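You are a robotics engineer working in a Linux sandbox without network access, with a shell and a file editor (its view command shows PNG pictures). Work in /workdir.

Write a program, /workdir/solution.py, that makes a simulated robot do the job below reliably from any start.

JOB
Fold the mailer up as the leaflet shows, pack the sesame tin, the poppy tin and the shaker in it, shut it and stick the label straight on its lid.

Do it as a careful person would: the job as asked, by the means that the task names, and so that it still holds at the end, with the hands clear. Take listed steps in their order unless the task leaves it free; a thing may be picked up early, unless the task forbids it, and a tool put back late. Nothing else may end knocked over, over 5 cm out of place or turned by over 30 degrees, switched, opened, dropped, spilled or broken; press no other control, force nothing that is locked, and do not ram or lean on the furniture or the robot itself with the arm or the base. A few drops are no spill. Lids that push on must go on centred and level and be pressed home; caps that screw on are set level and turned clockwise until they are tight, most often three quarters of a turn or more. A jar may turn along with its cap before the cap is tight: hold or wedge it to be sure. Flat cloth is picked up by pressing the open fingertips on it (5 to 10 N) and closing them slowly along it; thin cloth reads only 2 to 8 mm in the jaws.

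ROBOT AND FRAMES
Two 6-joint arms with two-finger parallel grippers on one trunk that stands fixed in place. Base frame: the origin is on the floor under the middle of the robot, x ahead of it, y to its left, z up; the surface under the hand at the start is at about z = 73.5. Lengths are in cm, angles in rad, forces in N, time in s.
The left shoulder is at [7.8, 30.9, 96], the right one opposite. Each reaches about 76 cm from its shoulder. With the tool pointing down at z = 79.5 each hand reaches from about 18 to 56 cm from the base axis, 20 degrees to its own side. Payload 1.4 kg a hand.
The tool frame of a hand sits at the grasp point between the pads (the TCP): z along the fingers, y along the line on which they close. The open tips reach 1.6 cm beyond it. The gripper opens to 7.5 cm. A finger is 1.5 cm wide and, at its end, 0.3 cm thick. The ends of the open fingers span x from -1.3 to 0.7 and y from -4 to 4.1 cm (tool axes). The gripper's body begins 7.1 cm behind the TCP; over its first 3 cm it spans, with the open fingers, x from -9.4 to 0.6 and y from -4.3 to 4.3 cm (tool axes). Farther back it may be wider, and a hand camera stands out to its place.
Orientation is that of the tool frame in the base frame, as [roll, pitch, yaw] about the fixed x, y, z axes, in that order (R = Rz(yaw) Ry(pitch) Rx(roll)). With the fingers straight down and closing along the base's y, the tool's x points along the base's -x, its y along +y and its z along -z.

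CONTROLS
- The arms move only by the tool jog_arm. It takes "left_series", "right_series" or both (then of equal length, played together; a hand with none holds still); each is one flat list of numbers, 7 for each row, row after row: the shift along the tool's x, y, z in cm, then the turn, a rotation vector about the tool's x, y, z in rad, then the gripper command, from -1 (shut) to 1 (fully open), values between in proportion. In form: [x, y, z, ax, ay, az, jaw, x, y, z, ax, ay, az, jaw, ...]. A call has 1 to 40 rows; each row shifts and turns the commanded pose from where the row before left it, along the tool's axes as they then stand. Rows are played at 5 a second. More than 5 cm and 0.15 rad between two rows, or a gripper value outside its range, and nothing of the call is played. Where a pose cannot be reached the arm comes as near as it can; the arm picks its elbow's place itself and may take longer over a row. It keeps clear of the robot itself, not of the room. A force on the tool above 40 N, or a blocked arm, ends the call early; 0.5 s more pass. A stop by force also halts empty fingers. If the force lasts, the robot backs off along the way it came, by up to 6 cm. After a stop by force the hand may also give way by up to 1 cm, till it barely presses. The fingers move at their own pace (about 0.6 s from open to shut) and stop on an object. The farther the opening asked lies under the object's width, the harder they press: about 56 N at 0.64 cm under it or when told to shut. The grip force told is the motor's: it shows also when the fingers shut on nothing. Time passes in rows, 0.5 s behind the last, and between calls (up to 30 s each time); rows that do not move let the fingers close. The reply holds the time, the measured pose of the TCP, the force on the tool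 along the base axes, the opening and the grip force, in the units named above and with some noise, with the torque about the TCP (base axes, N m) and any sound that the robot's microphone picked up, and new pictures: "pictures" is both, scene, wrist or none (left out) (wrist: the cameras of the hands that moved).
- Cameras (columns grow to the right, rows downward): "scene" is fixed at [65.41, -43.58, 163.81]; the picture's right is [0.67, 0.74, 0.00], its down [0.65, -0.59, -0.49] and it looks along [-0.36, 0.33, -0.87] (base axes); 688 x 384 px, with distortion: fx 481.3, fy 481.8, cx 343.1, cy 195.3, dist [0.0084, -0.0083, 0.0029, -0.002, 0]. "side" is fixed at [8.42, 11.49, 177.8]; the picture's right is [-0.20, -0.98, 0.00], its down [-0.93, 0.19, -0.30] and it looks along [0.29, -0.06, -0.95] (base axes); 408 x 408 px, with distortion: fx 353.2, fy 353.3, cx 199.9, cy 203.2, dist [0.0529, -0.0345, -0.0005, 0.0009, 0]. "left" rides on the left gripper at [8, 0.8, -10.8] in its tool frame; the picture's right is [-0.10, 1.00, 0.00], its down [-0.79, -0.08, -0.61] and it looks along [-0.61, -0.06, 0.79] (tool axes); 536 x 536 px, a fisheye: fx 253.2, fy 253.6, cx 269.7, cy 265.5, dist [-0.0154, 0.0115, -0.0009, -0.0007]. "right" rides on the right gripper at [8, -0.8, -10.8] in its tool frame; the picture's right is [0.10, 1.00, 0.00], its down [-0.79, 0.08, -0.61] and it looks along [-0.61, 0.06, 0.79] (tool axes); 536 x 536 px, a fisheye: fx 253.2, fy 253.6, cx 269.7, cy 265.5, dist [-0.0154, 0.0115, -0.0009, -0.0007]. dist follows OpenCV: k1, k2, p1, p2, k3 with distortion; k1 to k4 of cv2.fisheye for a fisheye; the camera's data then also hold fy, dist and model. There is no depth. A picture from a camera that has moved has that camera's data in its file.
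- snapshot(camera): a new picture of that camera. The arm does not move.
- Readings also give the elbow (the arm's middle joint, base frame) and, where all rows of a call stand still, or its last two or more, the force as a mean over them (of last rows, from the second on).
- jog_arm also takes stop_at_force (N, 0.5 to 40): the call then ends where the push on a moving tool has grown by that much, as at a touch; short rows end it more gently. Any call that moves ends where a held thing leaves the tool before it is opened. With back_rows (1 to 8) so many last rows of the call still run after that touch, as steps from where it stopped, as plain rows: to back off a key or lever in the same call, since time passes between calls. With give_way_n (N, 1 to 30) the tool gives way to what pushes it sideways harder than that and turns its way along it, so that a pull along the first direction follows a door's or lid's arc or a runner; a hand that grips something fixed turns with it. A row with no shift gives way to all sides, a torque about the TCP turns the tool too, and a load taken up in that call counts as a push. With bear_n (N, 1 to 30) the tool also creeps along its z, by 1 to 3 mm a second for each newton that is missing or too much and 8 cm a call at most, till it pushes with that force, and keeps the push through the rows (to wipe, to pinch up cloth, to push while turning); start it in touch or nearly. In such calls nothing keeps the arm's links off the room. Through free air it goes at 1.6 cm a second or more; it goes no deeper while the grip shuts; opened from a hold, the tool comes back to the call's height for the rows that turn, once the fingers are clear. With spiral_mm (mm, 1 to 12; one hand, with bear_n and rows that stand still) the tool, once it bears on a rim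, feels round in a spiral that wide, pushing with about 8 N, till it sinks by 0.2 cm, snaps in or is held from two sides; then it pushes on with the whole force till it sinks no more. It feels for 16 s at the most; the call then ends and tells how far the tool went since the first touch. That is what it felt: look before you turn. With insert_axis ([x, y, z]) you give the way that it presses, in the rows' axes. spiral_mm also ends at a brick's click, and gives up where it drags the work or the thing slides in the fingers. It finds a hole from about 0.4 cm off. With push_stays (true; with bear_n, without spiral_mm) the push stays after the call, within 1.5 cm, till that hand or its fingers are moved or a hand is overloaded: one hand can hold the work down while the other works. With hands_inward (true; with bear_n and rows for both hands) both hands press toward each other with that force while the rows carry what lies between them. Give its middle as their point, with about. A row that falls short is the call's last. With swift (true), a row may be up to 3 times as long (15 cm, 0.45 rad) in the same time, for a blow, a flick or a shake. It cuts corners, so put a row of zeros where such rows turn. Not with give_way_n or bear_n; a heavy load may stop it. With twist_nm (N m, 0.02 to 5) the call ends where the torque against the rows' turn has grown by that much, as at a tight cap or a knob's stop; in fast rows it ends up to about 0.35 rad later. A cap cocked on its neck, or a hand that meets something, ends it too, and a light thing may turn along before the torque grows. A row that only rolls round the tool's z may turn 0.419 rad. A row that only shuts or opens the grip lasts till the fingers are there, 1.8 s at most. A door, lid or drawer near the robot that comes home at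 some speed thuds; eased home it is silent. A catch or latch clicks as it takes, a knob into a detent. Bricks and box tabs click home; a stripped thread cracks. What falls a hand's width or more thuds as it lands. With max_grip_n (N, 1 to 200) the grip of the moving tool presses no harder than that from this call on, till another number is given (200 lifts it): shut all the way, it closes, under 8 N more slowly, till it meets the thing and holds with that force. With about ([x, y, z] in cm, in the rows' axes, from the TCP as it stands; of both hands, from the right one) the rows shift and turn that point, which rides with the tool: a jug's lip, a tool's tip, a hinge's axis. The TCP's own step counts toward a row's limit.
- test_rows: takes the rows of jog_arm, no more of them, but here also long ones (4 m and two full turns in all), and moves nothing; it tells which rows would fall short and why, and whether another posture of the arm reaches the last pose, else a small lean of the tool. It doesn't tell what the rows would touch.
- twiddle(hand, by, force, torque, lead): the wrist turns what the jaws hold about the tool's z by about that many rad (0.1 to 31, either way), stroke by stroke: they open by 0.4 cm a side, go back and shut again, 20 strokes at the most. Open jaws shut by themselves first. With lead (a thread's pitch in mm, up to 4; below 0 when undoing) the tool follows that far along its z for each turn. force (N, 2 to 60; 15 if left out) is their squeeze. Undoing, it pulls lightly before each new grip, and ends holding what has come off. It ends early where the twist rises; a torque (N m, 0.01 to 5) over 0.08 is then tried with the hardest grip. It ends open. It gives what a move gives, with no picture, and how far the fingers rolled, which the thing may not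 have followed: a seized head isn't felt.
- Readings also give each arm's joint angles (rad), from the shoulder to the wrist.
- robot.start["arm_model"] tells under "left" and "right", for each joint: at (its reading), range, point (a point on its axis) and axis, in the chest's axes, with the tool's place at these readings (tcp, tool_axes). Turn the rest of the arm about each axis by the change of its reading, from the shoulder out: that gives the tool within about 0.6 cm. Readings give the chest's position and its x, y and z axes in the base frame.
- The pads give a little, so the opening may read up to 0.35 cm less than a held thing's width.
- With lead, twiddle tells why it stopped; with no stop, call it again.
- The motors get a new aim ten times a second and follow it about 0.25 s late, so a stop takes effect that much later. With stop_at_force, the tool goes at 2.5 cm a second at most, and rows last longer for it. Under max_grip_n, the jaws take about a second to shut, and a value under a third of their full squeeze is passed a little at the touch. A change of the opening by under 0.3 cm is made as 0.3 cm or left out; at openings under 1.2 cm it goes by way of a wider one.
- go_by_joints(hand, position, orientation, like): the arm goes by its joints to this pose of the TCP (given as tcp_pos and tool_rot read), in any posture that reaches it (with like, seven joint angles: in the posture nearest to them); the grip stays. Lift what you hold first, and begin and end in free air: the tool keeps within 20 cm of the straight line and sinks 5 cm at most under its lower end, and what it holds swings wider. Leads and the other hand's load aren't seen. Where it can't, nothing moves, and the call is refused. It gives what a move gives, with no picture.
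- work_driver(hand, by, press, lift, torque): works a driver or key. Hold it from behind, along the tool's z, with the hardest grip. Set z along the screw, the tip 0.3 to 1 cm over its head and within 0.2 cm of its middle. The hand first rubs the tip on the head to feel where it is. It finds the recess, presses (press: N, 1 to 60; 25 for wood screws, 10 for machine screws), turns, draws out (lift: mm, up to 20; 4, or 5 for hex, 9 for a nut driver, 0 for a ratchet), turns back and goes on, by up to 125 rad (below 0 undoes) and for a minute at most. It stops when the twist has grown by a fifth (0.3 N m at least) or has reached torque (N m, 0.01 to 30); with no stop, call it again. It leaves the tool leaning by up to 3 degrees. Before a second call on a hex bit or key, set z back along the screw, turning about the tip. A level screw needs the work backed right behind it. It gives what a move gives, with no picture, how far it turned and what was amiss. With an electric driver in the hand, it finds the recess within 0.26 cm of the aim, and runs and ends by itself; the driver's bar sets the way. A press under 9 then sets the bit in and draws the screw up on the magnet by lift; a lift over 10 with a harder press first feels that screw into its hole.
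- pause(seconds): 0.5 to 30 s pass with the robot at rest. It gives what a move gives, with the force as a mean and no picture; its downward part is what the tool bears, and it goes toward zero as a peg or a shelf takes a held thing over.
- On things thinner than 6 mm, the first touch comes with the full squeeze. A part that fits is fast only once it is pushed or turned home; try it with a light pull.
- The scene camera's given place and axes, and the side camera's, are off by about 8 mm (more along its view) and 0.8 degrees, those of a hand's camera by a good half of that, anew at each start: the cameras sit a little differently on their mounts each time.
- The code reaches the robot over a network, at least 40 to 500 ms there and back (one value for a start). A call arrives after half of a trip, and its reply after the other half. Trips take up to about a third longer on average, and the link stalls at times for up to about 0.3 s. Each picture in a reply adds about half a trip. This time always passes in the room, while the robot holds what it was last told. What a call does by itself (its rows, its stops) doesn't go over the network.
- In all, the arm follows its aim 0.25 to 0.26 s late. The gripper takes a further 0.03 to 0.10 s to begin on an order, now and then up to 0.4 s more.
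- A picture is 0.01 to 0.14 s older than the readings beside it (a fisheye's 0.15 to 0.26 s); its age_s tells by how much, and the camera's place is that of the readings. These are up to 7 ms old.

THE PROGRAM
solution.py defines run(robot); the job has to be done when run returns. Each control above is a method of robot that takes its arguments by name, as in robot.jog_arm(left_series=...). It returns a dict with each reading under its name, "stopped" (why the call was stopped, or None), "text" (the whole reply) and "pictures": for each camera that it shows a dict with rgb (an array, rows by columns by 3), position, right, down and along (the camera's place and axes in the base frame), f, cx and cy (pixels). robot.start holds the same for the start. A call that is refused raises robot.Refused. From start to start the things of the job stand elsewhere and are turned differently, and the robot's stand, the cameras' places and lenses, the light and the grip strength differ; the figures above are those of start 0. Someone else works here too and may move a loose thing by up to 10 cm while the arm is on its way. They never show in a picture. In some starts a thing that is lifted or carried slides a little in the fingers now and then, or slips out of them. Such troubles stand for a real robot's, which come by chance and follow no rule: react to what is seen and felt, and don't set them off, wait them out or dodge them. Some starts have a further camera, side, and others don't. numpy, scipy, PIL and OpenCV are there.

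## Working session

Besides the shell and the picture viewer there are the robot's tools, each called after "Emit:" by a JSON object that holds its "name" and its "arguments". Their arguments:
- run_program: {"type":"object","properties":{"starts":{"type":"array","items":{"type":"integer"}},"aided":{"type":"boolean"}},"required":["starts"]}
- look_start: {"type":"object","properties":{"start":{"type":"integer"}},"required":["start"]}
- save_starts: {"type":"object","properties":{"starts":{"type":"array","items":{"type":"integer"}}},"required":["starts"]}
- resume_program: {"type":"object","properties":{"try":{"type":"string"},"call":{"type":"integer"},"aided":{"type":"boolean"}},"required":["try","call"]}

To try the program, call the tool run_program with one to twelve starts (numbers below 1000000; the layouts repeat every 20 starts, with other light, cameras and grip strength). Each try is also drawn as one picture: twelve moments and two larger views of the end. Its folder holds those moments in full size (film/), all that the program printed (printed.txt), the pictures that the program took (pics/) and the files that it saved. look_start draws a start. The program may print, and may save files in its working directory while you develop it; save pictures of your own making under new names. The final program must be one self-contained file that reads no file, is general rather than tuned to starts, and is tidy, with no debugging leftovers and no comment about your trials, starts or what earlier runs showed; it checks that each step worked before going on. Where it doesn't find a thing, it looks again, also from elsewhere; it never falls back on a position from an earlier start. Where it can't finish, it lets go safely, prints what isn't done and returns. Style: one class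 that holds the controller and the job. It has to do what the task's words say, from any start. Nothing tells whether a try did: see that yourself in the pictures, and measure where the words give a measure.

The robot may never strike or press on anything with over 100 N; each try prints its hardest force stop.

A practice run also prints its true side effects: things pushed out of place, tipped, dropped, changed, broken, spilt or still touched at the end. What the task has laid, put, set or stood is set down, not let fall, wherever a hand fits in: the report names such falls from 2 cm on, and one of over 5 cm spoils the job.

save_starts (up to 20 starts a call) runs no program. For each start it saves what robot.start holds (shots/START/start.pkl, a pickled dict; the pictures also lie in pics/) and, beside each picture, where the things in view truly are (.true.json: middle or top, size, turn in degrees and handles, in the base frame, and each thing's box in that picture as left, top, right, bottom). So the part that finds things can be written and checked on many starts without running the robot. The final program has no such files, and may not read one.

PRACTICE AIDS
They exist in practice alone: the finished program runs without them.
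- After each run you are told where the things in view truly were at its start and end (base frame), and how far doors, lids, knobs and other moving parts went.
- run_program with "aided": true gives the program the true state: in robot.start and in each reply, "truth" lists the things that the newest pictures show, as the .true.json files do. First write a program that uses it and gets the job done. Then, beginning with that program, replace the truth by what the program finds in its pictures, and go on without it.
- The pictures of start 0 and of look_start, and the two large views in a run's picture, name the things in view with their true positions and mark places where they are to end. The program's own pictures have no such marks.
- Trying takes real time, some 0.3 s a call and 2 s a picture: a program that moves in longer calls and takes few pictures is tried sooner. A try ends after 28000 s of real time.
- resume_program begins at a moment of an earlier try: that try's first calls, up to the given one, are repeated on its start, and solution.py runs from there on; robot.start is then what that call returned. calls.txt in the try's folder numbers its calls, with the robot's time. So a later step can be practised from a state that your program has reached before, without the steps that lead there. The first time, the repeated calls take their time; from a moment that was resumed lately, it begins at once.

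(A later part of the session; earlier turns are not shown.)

```bash
cd /workdir/dev; sed -n 481,900p src/e_job.py
```

```text
        """The left hand takes a container by its sides and lifts it."""
        diameter, spot = GOODS[name][0], self.goods[name]
        self.frame = on_table(*spot)
        self.to(LEFT, 12 * Z, grip, 7.5, contact=-.4 * X)
        self.search(LEFT, 7 * Z, lambda views: self.find_goods(views, [name]), f"the {name} is gone")
        self.require(np.linalg.norm(self.goods[name] - spot) < 2.5, f"the {name} has moved")
        self.frame = on_table(*self.goods[name])
        self.to(LEFT, 6 * Z)
        self.to(LEFT, GRIP_HEIGHT * Z, speed=.8)
        self.jaws(LEFT, diameter - 1.5)
        self.play()
        self.require(abs(self.opening(LEFT) + .15 - diameter) < .5, f"the {name} was missed")
        self.trail = [self.goal[LEFT]]
        self.to(LEFT, height * Z, speed=1)
        self.check_held(name)

    def check_held(self, name):
        self.play()
        if not self.holds(self.opening(LEFT) > GOODS[name][0] - 1.2):
            self.trail = []
            raise RuntimeError(f"the {name} slipped out of the hand")

    def release(self, name, gap):
        self.check_held(name)
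        if self.rehearsal is None:
            self.goods[name], self.trail = apply(self.goal[LEFT].tool, -.4 * X)[:2], []
        self.jaws(LEFT, GOODS[name][0] + gap)

    def set_aside(self, name, swept=None):
        """Stand a container on a free spot to the left, from where it can be packed."""
        start = self.goods[name]
        swept = swept or cKDTree(rim_points(self.shape)[:, :2])
        others = np.array([place for other, place in self.goods.items() if other != name] + [(0, 0)])
        spots = plane((30, 57, 24, 55), 0, 1.5).reshape(-1, 3)
        rim = np.array([[4 * cos(angle), 4 * sin(angle), 0] for angle in range(0, 360, 45)])
        on_bare_table, spots = is_bare(self.table, spots[:, None] + rim).min(1) > .5, spots[:, :2]
        free = on_bare_table & (cKDTree(others).query(spots)[0] > 10) & (swept.query(spots)[0] > 5)
        self.require(free.any(), f"there is no free spot for the {name}")
        row = cKDTree([(x, 49.5) for x in (33, 43.5, 54)])
        spot = min(spots[free], key=lambda spot: row.query(spot)[0] + .2 * abs(spot[0] - start[0]))
        grip = self.best_grip(name, start, PITCHES)[1]
        height = self.travel_height(name, spot)
        self.pick_up(name, grip, height)
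        self.frame = on_table(*spot, bearing(spot - shoulder(LEFT)[:2]) - bearing(grip[:, 2]))
        self.to(LEFT, height * Z, grip, speed=2)
        self.to(LEFT, GRIP_HEIGHT * Z, speed=.7)
        self.release(name, 2)
        self.to(LEFT, 12 * Z)

    def travel_height(self, name, target):
        """A container is carried just above the table, or just above the others in its way."""
        way = cKDTree(np.linspace(self.goods[name], target, 20))
        return GRIP_HEIGHT + max([1.5] + [GOODS[other][1] + 1 for other, place in self.goods.items()
                                          if other != name and way.query(place)[0] < 9])

    def clear_table(self):
        """While the blank is flat, stand the containers in a row where they are out of the way."""
        def effort(name):
            return self.best_grip(name, self.goods[name], PITCHES)[0] - .05 * self.goods[name][1]

        names = [name for name, place in self.goods.items() if place[1] < 42]
        while names:
            name = names.pop(np.argmin([effort(name) for name in names]))
            self.repeat(f"set the {name} aside", self.set_aside, name)

    def pack(self, name):
        """Stand a container in the box, in its own place or the nearest one that is free."""
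        diameter, _, usual = GOODS[name][:3]

        def misfit(v):
            gaps = [np.linalg.norm(place - [0, v]) - (diameter + GOODS[other][0]) / 2
                    for other, place in self.packed.items()]
            return abs(v - usual) - 50 * min([.3] + gaps)

        v = min(np.arange(-6, 6.1, .1), key=misfit)
        self.make_room((41, 6, 0), self.put_in, name, v)
        cost, grip = self.best_grip(name, self.goods[name], (20,))
        if cost > 2:
            self.set_aside(name)
            self.look()
            grip = self.best_grip(name, self.goods[name], (20,))[1]
        height = self.travel_height(name, apply(self.frame, [-4, 21, 0])[:2]) + .5
        self.pick_up(name, grip, height)
        self.put_in(name, v, height)

    def put_in(self, name, v, height=5):
        self.set_place(self.place())
        self.to(LEFT, [-4, 21, height], ry(-10) @ aim(-80, 20), contact=-.4 * X)
        self.confirm(follow=True)
        self.check_held(name)
        self.keep_away(RIGHT, 29)
        self.to(LEFT, [-3, 18, CARRY_HEIGHT], ry(-16) @ aim(-85, 20))
        self.to(LEFT, [-1, v, CARRY_HEIGHT], ry(-16) @ aim(-90, 20))
        self.to(LEFT, [.1, v, 8])
        self.to(LEFT, [.1, v, 4.5], speed=2)
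        self.to(LEFT, [.1, v, 3.2], speed=.7)
        self.release(name, .7)
        self.to(LEFT, [-.5, v, 9])
        self.to(LEFT, [-2, v, 11])
        self.to(LEFT, [-4, 20, 12], ry(-12) @ aim(-75, 20))

    def is_packed(self, name):
        """Whether a container stands in the box; if so, it no longer counts as on the table."""
        place = apply(np.linalg.inv(on_table(*self.place())), [*self.goods[name], TABLE])[:2]
        if all(abs(place) < (DEPTH, WIDTH)):
            self.packed[name] = place
            del self.goods[name]
        return name in self.packed

    def pack_all(self):
        for name in GOODS:
            self.repeat(f"pack the {name}", self.pack, name, check=self.is_packed)

    # ------------------------------------------------------------ the lid

    def crease_wings(self):
        """Both hands pinch a wing and twist it forward, which puts no load on the lid's crease."""
        start = {side: self.shape["wing", side] for side in HANDS}

        def twist(share, radius=2.3, **options):
            for self.side in HANDS[::-1]:
                turn = rz(start[self.side] + share * (90 - start[self.side]))
                self.to(LEFT, np.array([DEPTH, WING, 11.5]) + radius * turn @ Y, turn @ aim(-90, 50),
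                        contact=TIP, together=self.side == LEFT, **options)

        self.both([2, 21, 13], aim(-50, 35), 4, contact=TIP)
        twist(0, 8)
        self.confirm(follow=True)
        twist(0, speed=2)
        twist(0, width=0)
        self.wait(3)
        for share in np.linspace(0, 1, 7)[1:]:
            twist(share)
        self.wait(8)
        self.play()
        held = min(self.opening(hand) for hand in HANDS) > .1
        twist(.75)
        twist(.5)
        twist(.5, width=4)
        self.wait(2)
        twist(.5, 8)
        self.play()
        self.feel([("wing", side) for side in HANDS], held, "a wing was missed")

    def sweep_wing(self, grip, height):
        """One finger swings a wing in, and the jaws squeeze it against the standing lid."""
        def go(point, width, **options):
            self.to(LEFT, point, grip, width, contact=finger(width, -np.sign(grip[0, 1])), **options)

        def behind_wing(angle):
            return np.array([DEPTH - .2, WING, height]) + rz(angle) @ [.6, 3.7, 0]

        go(behind_wing(0) + 5 * Y, 0)
        go(behind_wing(0), 0, speed=2)
        for angle in (25, 50, 75, 100, 120):
            go(behind_wing(angle), max(0, 6.7 - behind_wing(angle)[0]),
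               force=-min(2.3, angle / 40) * rz(angle) @ X, speed=1.2)
        go([3.3, 7, height], 2.9, speed=1)
        go([5.4, 6.8, height], 0)
        self.wait(4)
        self.play()
        self.feel([("wing", self.side)], .38 < self.opening(LEFT) < 1, "a wing didn't fold")

    def crease_lid(self):
        """Fold both wings and the tuck flap in, and bend the lid forward."""
        grip = aim(90, -48)
        self.hold_front(-2, 16)
        self.confirm(follow=True)
        self.to(LEFT, [-2, 23, 12], aim(0, 10), 0, contact=TIP)
        self.to(LEFT, [6, 20, 11], ry(-10) @ aim(90, -35))
        self.sweep_wing(grip, 11.3)
        self.to(LEFT, force=-10 * Z)
        self.jaws(RIGHT, 3)
        self.to(RIGHT, [-DEPTH, -5, 9])
        self.to(RIGHT, [-4, -20, 14], aim(90, 40), 0)
        self.confirm(follow=True)
        self.to(RIGHT, [7, -21, 15], aim(90, 50))
        self.side = RIGHT
        self.sweep_wing(aim(-90, 60), 13.2)
        self.side = LEFT
        self.wait(20)
        self.to(RIGHT, [4, -8.5, 13.5], width=5.5, contact=TIP)
        self.wait(2)
        self.to(RIGHT, [4, -13, 14])
        self.crease_flap()

        def bend(angle, spot=(-.25, 7, 5.36), **options):
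            self.to(LEFT, LID_CREASE + ry(-angle) @ spot, ry(-angle) @ grip, contact=TIP, **options)

        for angle in np.linspace(0, 63, 5)[1:]:
            bend(angle, force=-(4 + angle / 15) * Z)
        self.wait(16)
        bend(50, force=-2 * Z)
        bend(32, force=-2 * Z)
        bend(32, (-1.5, 8.5, 5.8), width=5)
        self.wait(2)
        bend(32, (-1.5, 14, 8))
        self.to(LEFT, [1, 19, 15], ry(-15) @ aim(70, -25))

    def crease_flap(self):
        """The right hand twists the tuck flap forward, then one finger pushes it on to the wings."""
        crease, grip = LID_CREASE + LID * Z - 2 * Y, aim(90, 45)
        self.to(RIGHT, [DEPTH, -13, 20], grip, 4)
        self.to(RIGHT, crease + 3 * Z)
        self.jaws(RIGHT, 0)
        self.play()
        self.require(self.opening(RIGHT) > .1, "the tuck flap was missed")
        for angle in (20, 45, 68):
            self.to(RIGHT, crease + 3 * ry(-angle) @ Z, ry(-angle) @ grip)
        self.wait(4)
        self.to(RIGHT, crease + ry(-58) @ [.2, 0, 3.2], width=3, contact=finger(3, -1))
        self.to(RIGHT, crease + ry(-55) @ [.2, 0, 4.3])
        for angle in (70, 85, 100, 118):
            self.to(RIGHT, crease + ry(-angle) @ [.2, 0, 4.3], width=4.5, contact=finger(4.5, -1),
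                    force=-6 * ry(-angle) @ X, speed=.8)
        self.wait(10)
        for angle in (100, 70):
            self.to(RIGHT, crease + ry(-angle) @ [.8, 0, 4.3])
        self.to(RIGHT, crease + ry(-68) @ [0, -5, 9])
        self.to(RIGHT, [-9, -16, 15], ry(-20) @ aim(90, 40), contact=TIP)

    def tuck_flap(self):
        """With the left hand as a backstop, one finger pushes the flap in behind the front wall."""
        lid, flap = self.shape["lid"], self.shape["flap"]

        def on_flap(lid, flap, lean, width, push, up=0, **options):
            point = LID_CREASE + LID * ry(-lid) @ Z + ry(-lid - flap) @ [CARD / 2, 0, 3.3] + up * Z
            self.to(RIGHT, point, ry(-lean) @ aim(90, 28), width, contact=finger(width),
                    force=push * ry(-lid - flap) @ [-1, 0, .2], **options)

        self.to(LEFT, [8, 17, 13], aim(-60, 35), 0, contact=TIP, together=True)
        self.to(LEFT, [9, 8, 12], ry(12) @ aim(-90, 37))
        on_flap(lid, flap, 20, 6.5, 0, 4, together=True)
        self.confirm()
        on_flap(lid, flap, 20, 6.5, 0, 1)
        on_flap((lid + 50) / 2, flap + 4, 20, 6.5, 1, speed=.7)
        on_flap(50, 72, 20, 6.5, 1.5, speed=.7)
        self.to(LEFT, [8.5, -1, 8])
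        self.to(LEFT, [8, -1, 4.5])
        self.to(LEFT, [6.3, -1, 4.2], speed=.6)
        self.play()
        for angle, lean, push in ((85, 22, 3.5), (100, 25, 5.3), (116, 28, 7.5)):
            on_flap(52, angle, lean, 6, push, speed=.4)
            self.to(LEFT, force=(1.5 - push) * X, together=True)
        self.play()
        on_flap(60, 116, 30, 5.4, 7.5, speed=.4)
        on_flap(68, 116, 32, 4.6, 7.5, speed=.4)
        self.play()
        self.require(self.miss(RIGHT)[0] < 2.2, "the finger slid off the tuck flap")

    def shut(self):
        """Tuck the flap in with one finger of the right hand and press the lid home with the other."""
        def on_lid(lid, lean, width, push, speed=.45):
            self.to(RIGHT, LID_CREASE + ry(-lid) @ [CARD / 2, 0, 7.2], ry(-lean) @ aim(90, 28), width,
                    force=-push * Z, contact=finger(width, -1), speed=speed)

        tucked = self.shape["lid"] > 66
        self.to(RIGHT, [-5, -14, 19], ry(-20) @ aim(70, 28), 6.5, contact=finger(6.5))
        if tucked:
            on_lid(50, 16, 5.5, 0, speed=3)
            self.confirm()
        else:
            self.tuck_flap()
        on_lid(70, 16, 5.5, 3)
        self.to(LEFT, together=True)
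        on_lid(76, 14, 6.5, 3)
        on_lid(90, 14, 6.5, 12)
        self.wait(12)
        if not tucked:
            self.to(LEFT, [8.5, 0, 6])
            self.to(LEFT, [8, 12, 12], aim(-90, 37))
        self.to(RIGHT)
        self.to(RIGHT, [-7, 0, 12])
        self.to(RIGHT, [-7, -3, 20])
        self.to(RIGHT, [-4, -18, 19], ry(-10) @ aim(70, 28))

    # ------------------------------------------------------------ the label

    def take_label(self, grip):
        """Scoop up the end of the label that overhangs the feeder, pinch it and peel it off."""
        before, lower = self.label, -np.sign(grip[2, 1])
        self.frame = on_table(*before) @ pose(FEEDER[1, 2] * Z)
        self.to(RIGHT, [-7, 0, 6], grip, 4, contact=finger(4, lower))
        self.search(RIGHT, [-7, 0, 6], self.find_feeder, "the label isn't on its feeder")
        self.require(np.linalg.norm((self.label - before) * [1, 1, .15]) < 3, "the feeder has moved")
        self.frame = on_table(*self.label) @ pose(FEEDER[1, 2] * Z)
        self.to(RIGHT, [-6.5, 0, -1.2])
        self.to(RIGHT, [-4, 0, -1.2], speed=.6)
        self.to(RIGHT, [-3, 0, .5], speed=.4)
        self.to(RIGHT, [-3, 0, .6], width=2, contact=finger(2, lower))
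        self.to(RIGHT, [-3, 0, .8], width=0, contact=TIP)
        self.wait(4)
        self.to(RIGHT, [-2.6, 0, 3], speed=.5)
        self.to(RIGHT, [-.5, 0, 6], speed=.5)
        self.to(RIGHT, [-.5, 0, 9], speed=.7)
        self.photograph()
        if self.rehearsal is None:
            self.require(not self.find_feeder([self.views[RIGHT]]), "the label stayed on its feeder")

    def lay_label(self, grip):
        """Lay the label down from its far end, hold it there, let go and press it on all over."""
        def hold_at(slope, up=0, **options):
            self.to(RIGHT, [5.1, LABEL_V, 5.85 + up] - 7.8 * ry(slope) @ X, grip, 0, contact=TIP, **options)

        def dab(u, v):
            self.to(LEFT, [u, LABEL_V + v, 7.3], aim(-100, 45), 0, contact=TIP)
            self.to(LEFT, [u, LABEL_V + v, 6], speed=.7)
            self.to(LEFT, force=-7 * Z)
            self.wait(2)

        def lift(u, v):
            self.to(LEFT)
            self.to(LEFT, [u, LABEL_V + v, 7.3])

        self.set_place(self.place())
        hold_at(51, 3)
        self.to(LEFT, [9, 7, 18], aim(-115, 45), 0, contact=TIP, together=True)
        self.confirm(follow=True)
        self.to(LEFT, [4, 12, 11], aim(-100, 45))
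        hold_at(51, .6, speed=.6)
        hold_at(51, -.2, speed=.2)
        self.wait(2)
        for slope in (40, 30, 20, 12):
            hold_at(slope, speed=.4)
        dab(3.6, 0)
        lift(3.6, 0)
        dab(1.8, .7)
        self.to(RIGHT, [5.1, LABEL_V, 5.85] - 7.8 * ry(12) @ X, width=1.5,
                contact=finger(1.5, -np.sign(grip[2, 1])))
        self.wait(4)
        self.to(RIGHT, [-7, LABEL_V, 7.2], speed=.4)
        self.to(RIGHT, [-10, -14, 13], aim(0, 20))
        lift(1.8, .7)
        for u in (0, -1.9, -3.7, 1.9, 3.7):
            for v in (-1.8, 1.8):
                dab(u, v)
                lift(u, v)
        self.to(LEFT, [2, 8, 13])

    def label_is_on(self):
        """Whether the label is seen lying flat on the lid."""
        found = [find_label(self.views[hand], around(self.place(), 14), WALL) for hand in HANDS]
        found = [label for label in found if label]
        if found:
            skew = (min(found)[3] - self.shape["yaw"] + 90) % 180 - 90
            self.require(abs(skew) < 10, f"the label has stuck {abs(skew):.0f} degrees askew")
        return bool(found)

    def stick_label(self):
        """Choose the grip that has most room both at the feeder and over the lid, and use it."""
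        options = []
        for heading in (90, -90):
            for pitch in (0, -10, -20):
                lay = ry(-45) @ aim(heading, pitch)
                cost = self.best_place(self.rehearse(self.lay_label, lay), (44, 6, 30))[0]
                for take in (lay, ry(15) @ lay, ry(20) @ lay):
                    options.append((cost + self.crowding(self.rehearse(self.take_label, take)), take, lay))
        _, take, lay = min(options, key=lambda option: option[0])
        self.make_room((44, 6, 30), self.lay_label, lay)
        self.take_label(take)
        self.lay_label(lay)

    # ------------------------------------------------------------ the job

    def steps(self):
        """The job as a list of (what is to be done, the call that does it)."""
        def fold(what, *details):
            return what, partial(self.fold, what, *details)

        def repeat(what, action, check=None):
            return what, partial(self.repeat, what, action, check=check)

        def pair(panel, usual, least):
            return {(panel, side): (usual, least) for side in HANDS}

        lift = {side: (f"lift the {NAME[side]} side flap", self.lift_side_flap, (40, 8, 0),
                       {("outer", side): (20, 12)}, side) for side in HANDS}
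        return [
            repeat("find the things", self.survey),
            ("clear the table", self.clear_table),
            *[fold(f"fold the {NAME[side]} back ear", self.fold_back_ear, (33, 3, 0),
                   {("back ear", side): (90, 70)}, side) for side in HANDS],
            fold("raise the walls", self.raise_walls, (33, 3, 0),
                 {"back": (44, 25), "front": (54, 30), "tilt": (0, ANY)}),
            fold("crease the front wall", self.crease_front, (35, 4, 0),
                 {"front": (88, FELT), **pair("front ear", -20, ANY)}),
            fold("fold the front ears", self.fold_front_ears, (40, 8, 0), pair("front ear", 98, FELT)),
            *[fold(*lift[side]) for side in HANDS],
            *[fold(f"roll the {NAME[side]} side wall", self.roll_side_wall, (42, 8, 0),
                   {("outer", side): (90, FELT), ("top", side): (84, FELT), ("inner", side): (96, FELT),
                    "back": (89, FELT), "front": (89, FELT)}, side, lift[side]) for side in HANDS],
            ("pack the tins and the shaker", self.pack_all),
            fold("crease the wings", self.crease_wings, (41, 6, 0), pair("wing", 44, FELT)),
            fold("crease the lid", self.crease_lid, (41, 6, 0),
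                 {"lid": (33, 17), "flap": (62, 20), **pair("wing", 102, FELT)}),
            fold("shut the lid", self.shut, (41, 6, 0), {"lid": (90, 82), "flap": (88, 70)}),
            repeat("stick the label on", self.stick_label, self.label_is_on),
        ]

    def run(self):
        steps = self.steps()
        try:
            while steps:
                steps[0][1]()
                steps.pop(0)
        except RuntimeError as trouble:
            self.let_go()
            print(f"Stopped: {trouble}. Not done: {', '.join(what for what, _ in steps)}.")


def run(robot):
    MailerJob(robot).run()
```

```bash
cd /workdir/dev; cat harness.py; cat sh.py; cat mk.sh; cat vt.py; ls ../ ; ls ../runs 2>/dev/null | tail -15
```

```text
# ======== practice harness ========
import pickle,time,traceback,base64,zlib
np.set_printoptions(precision=1,suppress=True,linewidth=220)
TN={'front':'front wall','back':'back wall','lid':'lid','flap':'tuck flap',**{(k,s):NAME[s]+' '+n for s in HANDS for k,n in(('front ear',)*2,('back ear',)*2,('outer','outer wall'),('top','wall top'),('inner','inner wall'),('wing','lid wing'))}}
SH={k:''.join(w[0] for w in n.split()).upper() for k,n in TN.items()}
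class Dev(MailerJob):
    def __init__(s,robot):
        super().__init__(robot);s.n=0;s.k=0;s.tr={};s._f=open('log.txt','w');s._keep=[];s._calls=[];s._mem={};s._t=time.time()
        s.note(robot.start)
    def log(s,*a): print(*a,file=s._f,flush=True)
    def note(s,r):
        A={}
        for t in r.get('truth') or []:
            if t['name']=='mailer': A['M']=(*t['centre'][:2],(t['yaw']+270)%360-180,t['tilt'])
            elif 'now' in t: A[''.join(w[0] for w in t['name'].split()[1:]).upper()]=int(round(t['now']))
            elif 'centre' in t: A[t['name'].replace(' ','')[:6]]=(*t['centre'],*([t['yaw']+90] if 'label' in t['name'] else []),t['tilt'])
        o=[f'{k}={v}'.replace(' ','').replace('.0,',',').replace('.0)',')') for k,v in sorted(A.items()) if np.max(abs(np.subtract(s.tr.get('_'+k,0),v)))>(1.5 if np.isscalar(v) else .15) and not s.tr.update({'_'+k:v})];s.tr.update(A);s.fresh=set(A);return o
    def send(s,series,**k):
        super().send(series,**k);s.n+=1;r=s.reply
        tag=[f.name for f in traceback.extract_stack() if f.name not in('send','play','photograph')][-1]
        extra=[l.replace('out of reach, approached as far as the arm can','SHORT')[:110] for l in r['text'].split('\n') if l and not l.startswith(('left_','right_','chest','time','stops so')) and 'allow' not in l]
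        o=[]
        if r['stopped']: extra+=[str(r[NAME[h]+'_wrist_force']) for h in series]
        for h in series:
            g=s.reached[h];I=np.linalg.inv(s.frame);p=apply(I@s.true_pose(h),g.contact);o+=[NAME[h][0],p,'e',p-apply(I@g.tool,g.contact),'w',round(r[NAME[h]+'_width'],1)]
        s._calls.append({h:(s.command[h],s.reading(h),s.lag[h],s.reached[h].force,r[NAME[h]+'_width']) for h in series})
        s.log(s.n,tag,*(['!!']+extra if extra else []),*o,*s.note(r))
    def photograph(s):
        super().photograph()
        if s.rehearsal is None: s._keep.append(dict(n=s.n,shape=dict(s.shape),tr=dict(s.tr),fresh=s.fresh,pose={k:v.pose for k,v in s.views.items()},cmd=dict(s.command),reply={**s.reply,'pictures':{k:{**p,'rgb':cv2.imencode('.jpg',p['rgb'],[1,97])[1]} for k,p in s.reply['pictures'].items()}}))
    def measure(s,spread,guesses=({},)):
        f=super().measure(spread,guesses);s._keep[-1].update(fit=f.shape,spread=spread,guesses=guesses);p=np.array([f.shape[k] for k in PLACE])
        s.log('  SEE',f.points,round(f.share,2),p,*(['err',p-s.tr['M'][:3]] if 'M' in s.fresh else []),*[f"{SH.get(k,k)}={f.shape[k]:.0f}~{f.doubt[k]:.0f}/{s.tr.get(SH.get(k),'')}{'' if SH.get(k) in s.fresh else '?'}" for k in spread if spread[k]>5 or abs(f.shape[k]-s.shape[k])>5]);return f
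    def best_place(s,script,usual):
        c,p=super().best_place(script,usual);s.log('  PLACE',p,round(c,1),np.minimum(9,s.margins(script,on_table(*p)@np.linalg.inv(script.frame))[0]));return c,p
    def survey(s):
        super().survey();s.log('  CAL',s.errors[1],s.errors[-1]);s.log('  FOUND',s.place(),*s.goods.values(),s.label,s.leaflet[:2,3],round(bearing(s.leaflet[:,0])),s.scene_pose is not None,'TRUE',*[s.tr.get(k,())[:n] for k,n in(('M',3),('sesame',2),('poppyt',2),('shaker',2),('label',4))])
    def find_feeder(s,views):
        r=super().find_feeder(views)
        if r and len(views)==1: s.log('  SEE label',s.label,s.tr.get('label'))
        return r
    def label_is_on(s):
        s.log('  SEE label',*[np.array(find_label(s.views[h],around(s.place(),14),WALL)) for h in HANDS],s.tr.get('label'));return super().label_is_on()
    def guarded(s,what,action,*a):
        def act(*a):
            try: action(*a);s.play()
            except RuntimeError as e: s.log('  FAIL',what,e);raise
        return super().guarded(what,act,*a)
    def run(s):
        try:
            S=s.steps()
            while s.k<min(len(S),UNTIL):
                what,step=S[s.k];s._mem[s.n]=pickle.dumps({k:v for k,v in s.__dict__.items() if k[0]!='_' and k not in('robot','reply','views')})
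                s.log('==',s.k,what,'call',s.n,'t',round(s.reply['time']),round(time.time()-s._t));step();s.k+=1
            s.log('== END',s.n,round(s.reply['time']),round(time.time()-s._t))
        except RuntimeError as e: s.log('== GAVE UP',e)
        except Exception: s.log('== CRASH',traceback.format_exc()[-1500:])
        finally: pickle.dump(s._calls,open('calls.pkl','wb'));pickle.dump(s._keep,open('keep.pkl','wb'));pickle.dump(s._mem,open('mem.pkl','wb'))
def run(robot):
    d=Dev(robot)
    if RESUME: d.__dict__.update(pickle.loads(zlib.decompress(base64.b64decode(RESUME))))
    d.run()
RESUME=None;UNTIL=99
#!/usr/bin/env python3
"""sh.py RUN[:s1,s2] [from-step[-to-step]] [c from-to]: compact log"""
import sys,re,glob,os
run,_,ss=sys.argv[1].partition(':');a=sys.argv[2] if len(sys.argv)>2 else '0-99';bycall=a[0]=='c';a=a.lstrip('c').split('-');lo,hi=int(a[0]),int(a[-1]);G=os.environ.get('G');V=os.environ.get('V')
for d in ([f'/workdir/runs/{run}_start{s}' for s in ss.split(',')] if ss else sorted(glob.glob(f'/workdir/runs/{run}*'),key=lambda d:int(re.search(r'start(\d+)',d)[1]))):
    print('####',d.split('/')[-1]);k=n=0;out=[]
    for l in open(d+'/log.txt'):
        l=re.sub(r' +',' ',l.strip()).replace('[ ','[').replace(' ]',']')
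        m=re.match(r'== (\d+)',l);k=int(m[1]) if m else k
        m=re.match(r'(\d+) ',l);n=int(m[1]) if m else n
        if not lo<=(n if bycall else k)<=hi or (G and not re.search(G,l)): continue
        def hand(m):
            e=[float(x) for x in m[3].split()];w=float(m[4]);big=max(map(abs,e))>.45
            return f" {m[1]}"+(f"[{m[2]}]" if V else '')+(f"e[{m[3]}]" if big or V else '')+(f"w{m[4]}" if w<6.5 else '') if big or V or (.05<w<2) or (w<5.5 and 'check_held' in l) else ''
        l=re.sub(r' ([lr]) \[([^]]*)\] e \[([^]]*)\] w (\S+)',hand,l)
        if l.startswith('PLACE') and not V:
            m=re.match(r'PLACE (\[.*?\]) (\S+) (.*)',l);l=l if float(m[2])>1.5 else 'P'+m[1]
        if l.startswith('SEE') and not V: l=re.sub(r'SEE (\d+) (\S+) \[[^]]*\] err ',r'S\1 \2 ',l)
        l=re.sub(r'\b0\.(\d)',r'.\1',l);l=re.sub(r'-?0\.(?=[ \]])','0',l);l=re.sub(r'(\d)\.(?=[ \]])',r'\1',l)[:int(os.environ.get('W',230))]
        if l[0] in 'SP' and out and not G: out[-1]+=' | '+l
        else: out.append((f'({n}) ' if G and not l[0].isdigit() else '')+l)
    print('\n'.join(out[:int(os.environ.get('N',300))]))
#!/bin/bash
# mk.sh [until] [run call] : build the practice solution.py;  mk.sh final : the plain one
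cd /workdir/dev; cat src/*.py > ../solution.py; [ "$1" = final ] && exit
cat harness.py >> ../solution.py; echo "UNTIL=${1:-99}" >> ../solution.py
[ -n "$2" ] && python3 -c "
import pickle,base64,glob,zlib
print('RESUME=',base64.b64encode(zlib.compress(pickle.load(open(glob.glob('../runs/$2*/mem.pkl')[0],'rb'))[$3])))" >> ../solution.py
python3 -m py_compile ../solution.py
"""offline helpers"""
import pickle,glob,time,sys,os
exec(''.join(open(f).read() for f in sorted(glob.glob('/workdir/dev/src/*.py')))+open('/workdir/dev/harness.py').read())
np.set_printoptions(precision=2,suppress=True,linewidth=200)
inv=np.linalg.inv
def rundir(r): return sorted(glob.glob(f'/workdir/runs/{r}') or glob.glob(f'/workdir/runs/{r}*'))[0] if ':' not in r else '/workdir/runs/%s_start%s'%tuple(r.split(':'))
def keep(r): return {k['n']:k for k in pickle.load(open(rundir(r)+'/keep.pkl','rb'))}
def mem(r): return {n:pickle.loads(m) for n,m in pickle.load(open(rundir(r)+'/mem.pkl','rb')).items()}
def read(r,h): return pose(r[NAME[h]+'_tcp_pos'],Rotation.from_euler('xyz',r[NAME[h]+'_tool_rot']).as_matrix())
def view(k,c):
    p=k['reply']['pictures'][NAME.get(c,c)];v=make_view({**p,'rgb':cv2.imdecode(p['rgb'],1)})
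    if c in HANDS: v.mount=inv(read(k['reply'],c))@v.pose;v.joints=solve_arm(c,read(k['reply'],c))[0];v.hand=c
    v.pose=k['pose'][c];return v
def draw(v,shape=None,S=400,cls=False,c=None):
    im=np.ascontiguousarray(v.rgb.clip(0,255).astype('u1')[...,::-1]) if not cls else cv2.cvtColor((v.card*100+128).astype('u1'),cv2.COLOR_GRAY2BGR)
    o=np.zeros(2);n=536
    if not v.fisheye: n=260;o=np.clip(project(v,np.array([*(c if c is not None else [shape['x']+3,shape['y']]),78])).astype(int)-130,0,[688-n,384-n]);im=im[o[1]:o[1]+n,o[0]:o[0]+n]
    im=cv2.resize(im,(S,S),interpolation=cv2.INTER_AREA if S<n else cv2.INTER_CUBIC);f=lambda p:np.rint(((p-o+.5)*S/n-.5)*16).astype('i4')
    if shape:
        px=project(v,rim_points(shape,v.pose[:3,3]));cv2.polylines(im,np.split(f(px),RIM_STARTS),True,(0,255,255),1,cv2.LINE_AA,4)
        i,nn,off,_=match_outline(v,shape,3)
        for p in f(px[i]+nn*off[:,None]): cv2.circle(im,tuple(map(int,p)),24,(0,200,0),-1,cv2.LINE_AA,4)
    return im
def sheet(ims,n=3,f='/workdir/dev/v.png'):
    ims=list(ims);n=min(n,len(ims));ims+=[ims[0]*0]*(-len(ims)%n);cv2.imwrite(f,np.vstack([np.hstack(ims[i:i+n]) for i in range(0,len(ims),n)]))
if __name__=='__main__':
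    # vt.py run[:start] 12l 12R 14s ... (capital = with model)
    ims=[]
    for a in sys.argv[1:]:
        if a[-1].isdigit(): K=keep(a);continue
        k=K[int(a[:-1])];sh=k.get('fit',k['shape']);im=draw(view(k,{'l':1,'r':-1,'s':'scene'}[a[-1].lower()]),sh if a[-1].isupper() else None,int(os.environ.get('S',400)),c=[sh['x']+3,sh['y']]);cv2.putText(im,a,(4,16),0,.5,(0,255,255),1);ims.append(im)
    sheet(ims,int(os.environ.get('C',3)))
__pycache__
dev
pics
runs
shots
solution.py
start0
063_start32
063_start33
063_start35
064_start21
064_start22
064_start26
064_start28
064_start30
064_start32
064_start34
064_start35
064_start36
064_start37
064_start38
064_start39
```

```bash
cd /workdir/dev; V=1 N=80 ./sh.py 064:28,32 14-14 | sed 's/ [ps][a-z]*=([^)]*)//g' | cut -c1-330
```

```text
#### 064_start28
== 14 shut the lid call 131 t 663 1354 | PLACE [41.4 7.4 2] .0 [4 9 9 7.7 9 9 9 9 9 9]
132 confirm l[9.2 7.8 12]e[.2 -.2 0]w0.0 r[-3.9 .1 19.1]e[-.1 .1 .2] L=32 | SEE 423 .99 [41.2 7.4 1.7] err [-.2 0 -.3]
133 tuck_flap l[6.4 -1.1 4.1]e[.1 -.1 -.1]w0.0 r[-6 0 11.3]e[-.3 0 -.1] L=51 TF=77
134 tuck_flap l[3.6 -1.2 4.1]e[-2.7 -.2 -.1]w0.0 r[-1.2 -.8 10]e[2.6 -.8 .5]w5.9 L=20 M=(39,7.6,-1,0) TF=74
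135 tuck_flap r[-.2 -.8 9.9]e[4.3 -.8 3.1]w4.8 TF=85
FAIL shut the lid the finger slid off the tuck flap
136 let_go l[6.5 17.6 10.6]e[.3 -.2 -.1]w2.0 r[-4 -17.8 17]e[0 .1 .2] M=(39.3,7.8,2,0)
137 act l[-2.3 19.8 14]e[0 -.3 0] r[-3.6 -19.9 14.2]e[.1 0 .2] | SEE 441 .98 [39.4 7.9 2] err [.1 .1 0] L=27~0/20? TF=63~3/85? | PLACE [39.4 7.9 2] .0 [5.1 9 9 5.8 9 9 9 9 9 9]
138 confirm l[9.1 7.8 12.2]e[.1 -.2 .2]w0.0 r[-2.7 0 19.9]e[0 0 0]w6.4 L=28 TF=63 | SEE 433 .98 [39.1 7.7 1.7] err [-.2 -.1 -.3]
139 tuck_flap l[6.3 -1.3 4.1]e[0 -.3 -.1]w0.0 r[-5.9 -.1 11.4]e[-.3 -.1 .1]w6.4 L=52 TF=75
140 tuck_flap l[3.4 -1.1 4.1]e[-2.9 -.1 -.1]w0.0 r[-1.3 -1.2 9.8]e[2.6 -1.2 .3]w6.0 L=21 M=(36.7,7.9,1,2)
141 tuck_flap r[-.2 -1.1 9.9]e[4.3 -1.1 3.1]w4.8 M=(36.8,8,0,1) TF=85
FAIL shut the lid the finger slid off the tuck flap
142 let_go l[6.1 17.6 10.7]e[0 -.2 -.1]w2.0 r[-3.9 -17.9 17]e[0 0 .2] M=(37,8.1,4,0)
143 act l[-2.3 19.8 13.9]e[0 -.3 -.1] r[-3.6 -19.8 14.1]e[.1 .1 .1] | SEE 457 .98 [37 8.2 4] err [0 .1 0] L=27~0/21? TF=62~2/85? | PLACE [37 8.2 4] .0 [6.9 9 9 3.8 9 9 9 9 9 9]
144 confirm l[9.2 7.8 11.9]e[.2 -.2 -.1]w0.0 r[-2.7 .1 20]e[-.1 .1 .1]w6.4 L=27 TF=63 | SEE 418 .98 [36.7 8 3.7] err [-.3 -.1 -.3]
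145 tuck_flap l[6.2 -1.2 4.1]e[-.1 -.2 -.1]w0.0 r[-6 -.1 11.2]e[-.4 -.1 -.2]w6.4 L=53 TF=75
146 tuck_flap l[5.9 -1.2 4.2]e[-.4 -.2 0]w0.0 r[-4.4 -.8 8.9]e[-.5 -.8 -.6]w6.0 L=49 M=(37,8,5,0) TF=116
147 tuck_flap r[-4.5 -.8 7]e[-.1 -.8 .3]w4.6 L=64
148 act l[7.9 11.8 11.8]e[-.1 -.2 -.2]w0.0 r[-5.5 -10.5 19.7]e[0 0 .2] L=51 M=(34.7,7.9,5,0) RLW=99 TF=58
149 act l[7.9 11.8 11.8]e[-.1 -.2 -.2]w0.0 r[-4 -18 19.2]e[0 0 .2]
150 act l[-1.8 19.9 13.9]e[-.1 -.2 -.1] r[-4.3 -19.7 14.2]e[0 0 .2] | SEE 398 .99 [34.7 8 4.1] err [0 .1 -.9] L=52~1/51? TF=63~2/58? | PLACE [34.7 8 4.1] .0 [7.9 9 9 1.7 9 9 9 9 9 9]
151 confirm l[9.1 7.8 11.8]e[.1 -.2 -.2]w0.0 r[-6.1 .1 15.6]e[0 .1 .2] | SEE 369 .88 [34.4 7.8 3.9] err [-.3 -.1 -1.1]
152 tuck_flap l[6.3 -1.1 4.1]e[0 -.1 -.1]w0.0 r[-6.2 -.2 10.9]e[-.5 -.2 -.4] L=56 TF=70
153 tuck_flap l[6 -1.3 4.2]e[-.3 -.3 0]w0.0 r[-4.5 -.7 8.8]e[-.6 -.7 -.7]w6.0 L=62 M=(34.8,7.7,6,0) TF=116
154 tuck_flap r[-4.6 -.8 6.4]e[-.1 -.8 -.3]w4.7 L=76 M=(35,7.7,6,0)
155 act l[8.1 11.8 11.9]e[.1 -.2 -.1]w0.0 r[-5.6 -10.4 19.7]e[-.1 .1 .2] L=91 M=(34.8,7.7,6,0)
156 act l[8.1 11.8 11.9]e[.1 -.2 -.1]w0.0 r[-4.3 -18 19.2]e[-.3 0 .2]
157 act l[-.1 19.8 14.2]e[.2 -.3 .2] r[-3.2 -19.8 14.1]e[0 0 .1] | SEE 505 .93 [34.8 7.8 5.7] err [0 .1 -.3] L=86~1/91? TF=89~1/116?
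#### 064_start32
== 14 shut the lid call 137 t 645 1384 | PLACE [41.2 3.9 3.2] .0 [5.4 9 9 8.2 9 9 9 9 9 9]
138 confirm l[8.8 8 11.7]e[-.2 0 -.3]w0.0 r[-4.3 0 18.6]e[-.2 0 -.1] L=34 | SEE 425 .97 [41.1 3.9 3.1] err [-.1 -.1 .1]
139 tuck_flap l[5.9 -.8 3.7]e[-.4 .2 -.5]w0.0 r[-6.2 -.1 11]e[-.5 -.1 -.4] L=51 TF=77
140 tuck_flap l[2.7 -1 3.8]e[-3.6 0 -.4]w0.0 r[-1.6 -.8 10.1]e[2.3 -.8 .5]w6.0 L=20 M=(38,3.8,2,1) TF=74
141 tuck_flap r[-.2 -.7 9.9]e[4.2 -.7 3.2]w4.7 M=(38.2,4,0,1) TF=86
FAIL shut the lid the finger slid off the tuck flap
142 let_go l[5.7 17.8 10.3]e[-.2 .2 -.1]w2.0 r[-4.4 -17.8 16.7]e[-.2 0 -.2] M=(38.1,4.4,8,0)
143 act l[-2.4 20.2 13.7]e[-.6 .1 -.3] r[-4.1 -19.9 13.8]e[0 -.1 -.2] | SEE 425 .97 [38.1 4.4 7.9] err [0 0 -.1] L=27~1/20? TF=64~2/86? | PLACE [38.1 4.4 7.9] .0 [8.7 9 9 5.8 9 9 9 9 9 9]
144 confirm l[8.6 8 11.7]e[-.4 0 -.3]w0.0 r[-3 0 19.5]e[-.3 0 -.3] L=28 TF=63 | SEE 431 .96 [38 4.4 7.9] err [-.1 0 -.1]
145 tuck_flap l[5.9 -.8 3.8]e[-.4 .2 -.4]w0.0 r[-6.1 0 11.2]e[-.4 0 -.1] L=52 TF=73
146 tuck_flap l[2.8 -.7 3.8]e[-3.5 .3 -.4]w0.0 r[-1.5 -.7 10]e[2.4 -.7 .5]w6.0 L=20 M=(35.2,4.1,7,1)
147 tuck_flap r[-.1 -.6 10]e[4.3 -.6 3.2]w4.8 M=(35.3,4.2,6,1) TF=84
FAIL shut the lid the finger slid off the tuck flap
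148 let_go l[6.7 17.2 10.2]e[-.3 0 -.2]w2.0 r[-5.4 -17.4 16.7]e[-.1 0 -.1] M=(35.1,4.5,12,0)
149 act l[-.7 20.4 13.8]e[-.5 .1 -.2] r[-5.8 -19.4 13.8]e[-.1 0 -.2] | SEE 399 .96 [35.2 4.5 13.1] err [.1 0 1.1] L=28~1/20? TF=64~3/84? | PLACE [35.2 4.5 13.1] .0 [9 9 9 3.6 9 9 9 9 9 9]
150 confirm l[8.6 8.1 11.8]e[-.4 .1 -.2]w0.0 r[-3 .1 19.5]e[-.2 .1 -.2] L=28 TF=64 | SEE 418 .96 [35 4.5 12.6] err [-.1 0 .6]
151 tuck_flap l[5.6 -.8 3.9]e[-.7 .2 -.3]w0.0 r[-6.2 0 11.2]e[-.5 0 -.2] L=53 TF=74
152 tuck_flap l[2.7 -.5 3.9]e[-3.6 .5 -.3]w0.0 r[-1.4 -.4 10.4]e[2.5 -.4 .9]w5.9 L=19 M=(32.3,4.2,11,1) TF=72
153 tuck_flap r[-.1 -.3 10.2]e[4.4 -.3 3.4]w4.7 M=(32.3,4.3,11,2) TF=85
FAIL shut the lid the finger slid off the tuck flap
154 let_go l[7.7 16.7 10.3]e[-.3 .1 -.3]w2.0 r[-6.5 -16.9 16.7]e[-.2 .1 -.2] M=(32.2,4.8,18,0)
155 act l[2.2 20 14]e[-.2 0 0] r[-6.8 -19 13.8]e[-.1 0 -.2] | SEE 393 .97 [32.2 4.7 17.8] err [0 -.1 -.2] L=27~0/20? TF=67~2/85? | PLACE [41 6 0] .0 [3.7 9 9 7.8 9 9 9 9 9 9]
156 confirm l[6.6 18.6 14.1]e[-.2 0 .1] r[-6.1 -5.1 8.3]e[-.4 -.1 -.1]w4.5 M=(33.2,11.2,12,0) | SEE 220 .62 [33 11.4 11.4] err [-.2 .2 -.6]
FAIL shut the lid the mailer has moved
157 let_go l[2.7 17.9 18.9]e[-.1 .1 0] r[-7.6 -17 16.1]e[-.3 -.1 -.2] M=(33.6,11.7,12,0) TF=64
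158 act l[3.6 19.7 13.8]e[-.4 .1 -.2] r[-4.1 -19.5 13.9]e[-.1 .1 -.1] | SEE 409 .92 [33.6 11.5 12.6] err [0 -.2 .6] L=34~0/20? TF=69~2/64? | PLACE [33.6 11.5 12.6] .0 [9 9 9 2.3 9 9 9 9 9 9]
159 confirm l[8.8 8 11.7]e[-.2 0 -.3]w0.0 r[-4.1 0 18.4]e[-.3 0 -.1] L=36 | SEE 440 .95 [33.4 11.7 12.5] err [-.2 0 .5]
160 tuck_flap l[6 -.8 4]e[-.3 .2 -.2]w0.0 r[-6.2 0 11.1]e[-.5 0 -.3] L=53 TF=74
161 tuck_flap l[2.7 -.5 4]e[-3.6 .5 -.2]w0.0 r[-1.3 -.9 10]e[2.5 -.9 .5]w5.9 L=20 M=(30.4,11.3,12,2) TF=77
162 tuck_flap r[-.4 -.8 9.9]e[4.1 -.8 3.1]w4.8 M=(30.6,11.4,11,1) TF=85
FAIL shut the lid the finger slid off the tuck flap
163 let_go l[7.7 16.7 10.6]e[-.2 .1 -.1]w2.0 r[-6.9 -17 16.6]e[-.4 -.1 -.2] M=(30.4,11.5,17,0)
164 act l[3.6 19.6 14.1]e[-.3 0 .1] r[-5.1 -19.4 13.8]e[-.2 0 -.2] | SEE 369 .93 [30.4 11.5 16.8] err [0 0 -.2] L=26~0/21? TF=69~2/85?
== GAVE UP could not shut the lid
```

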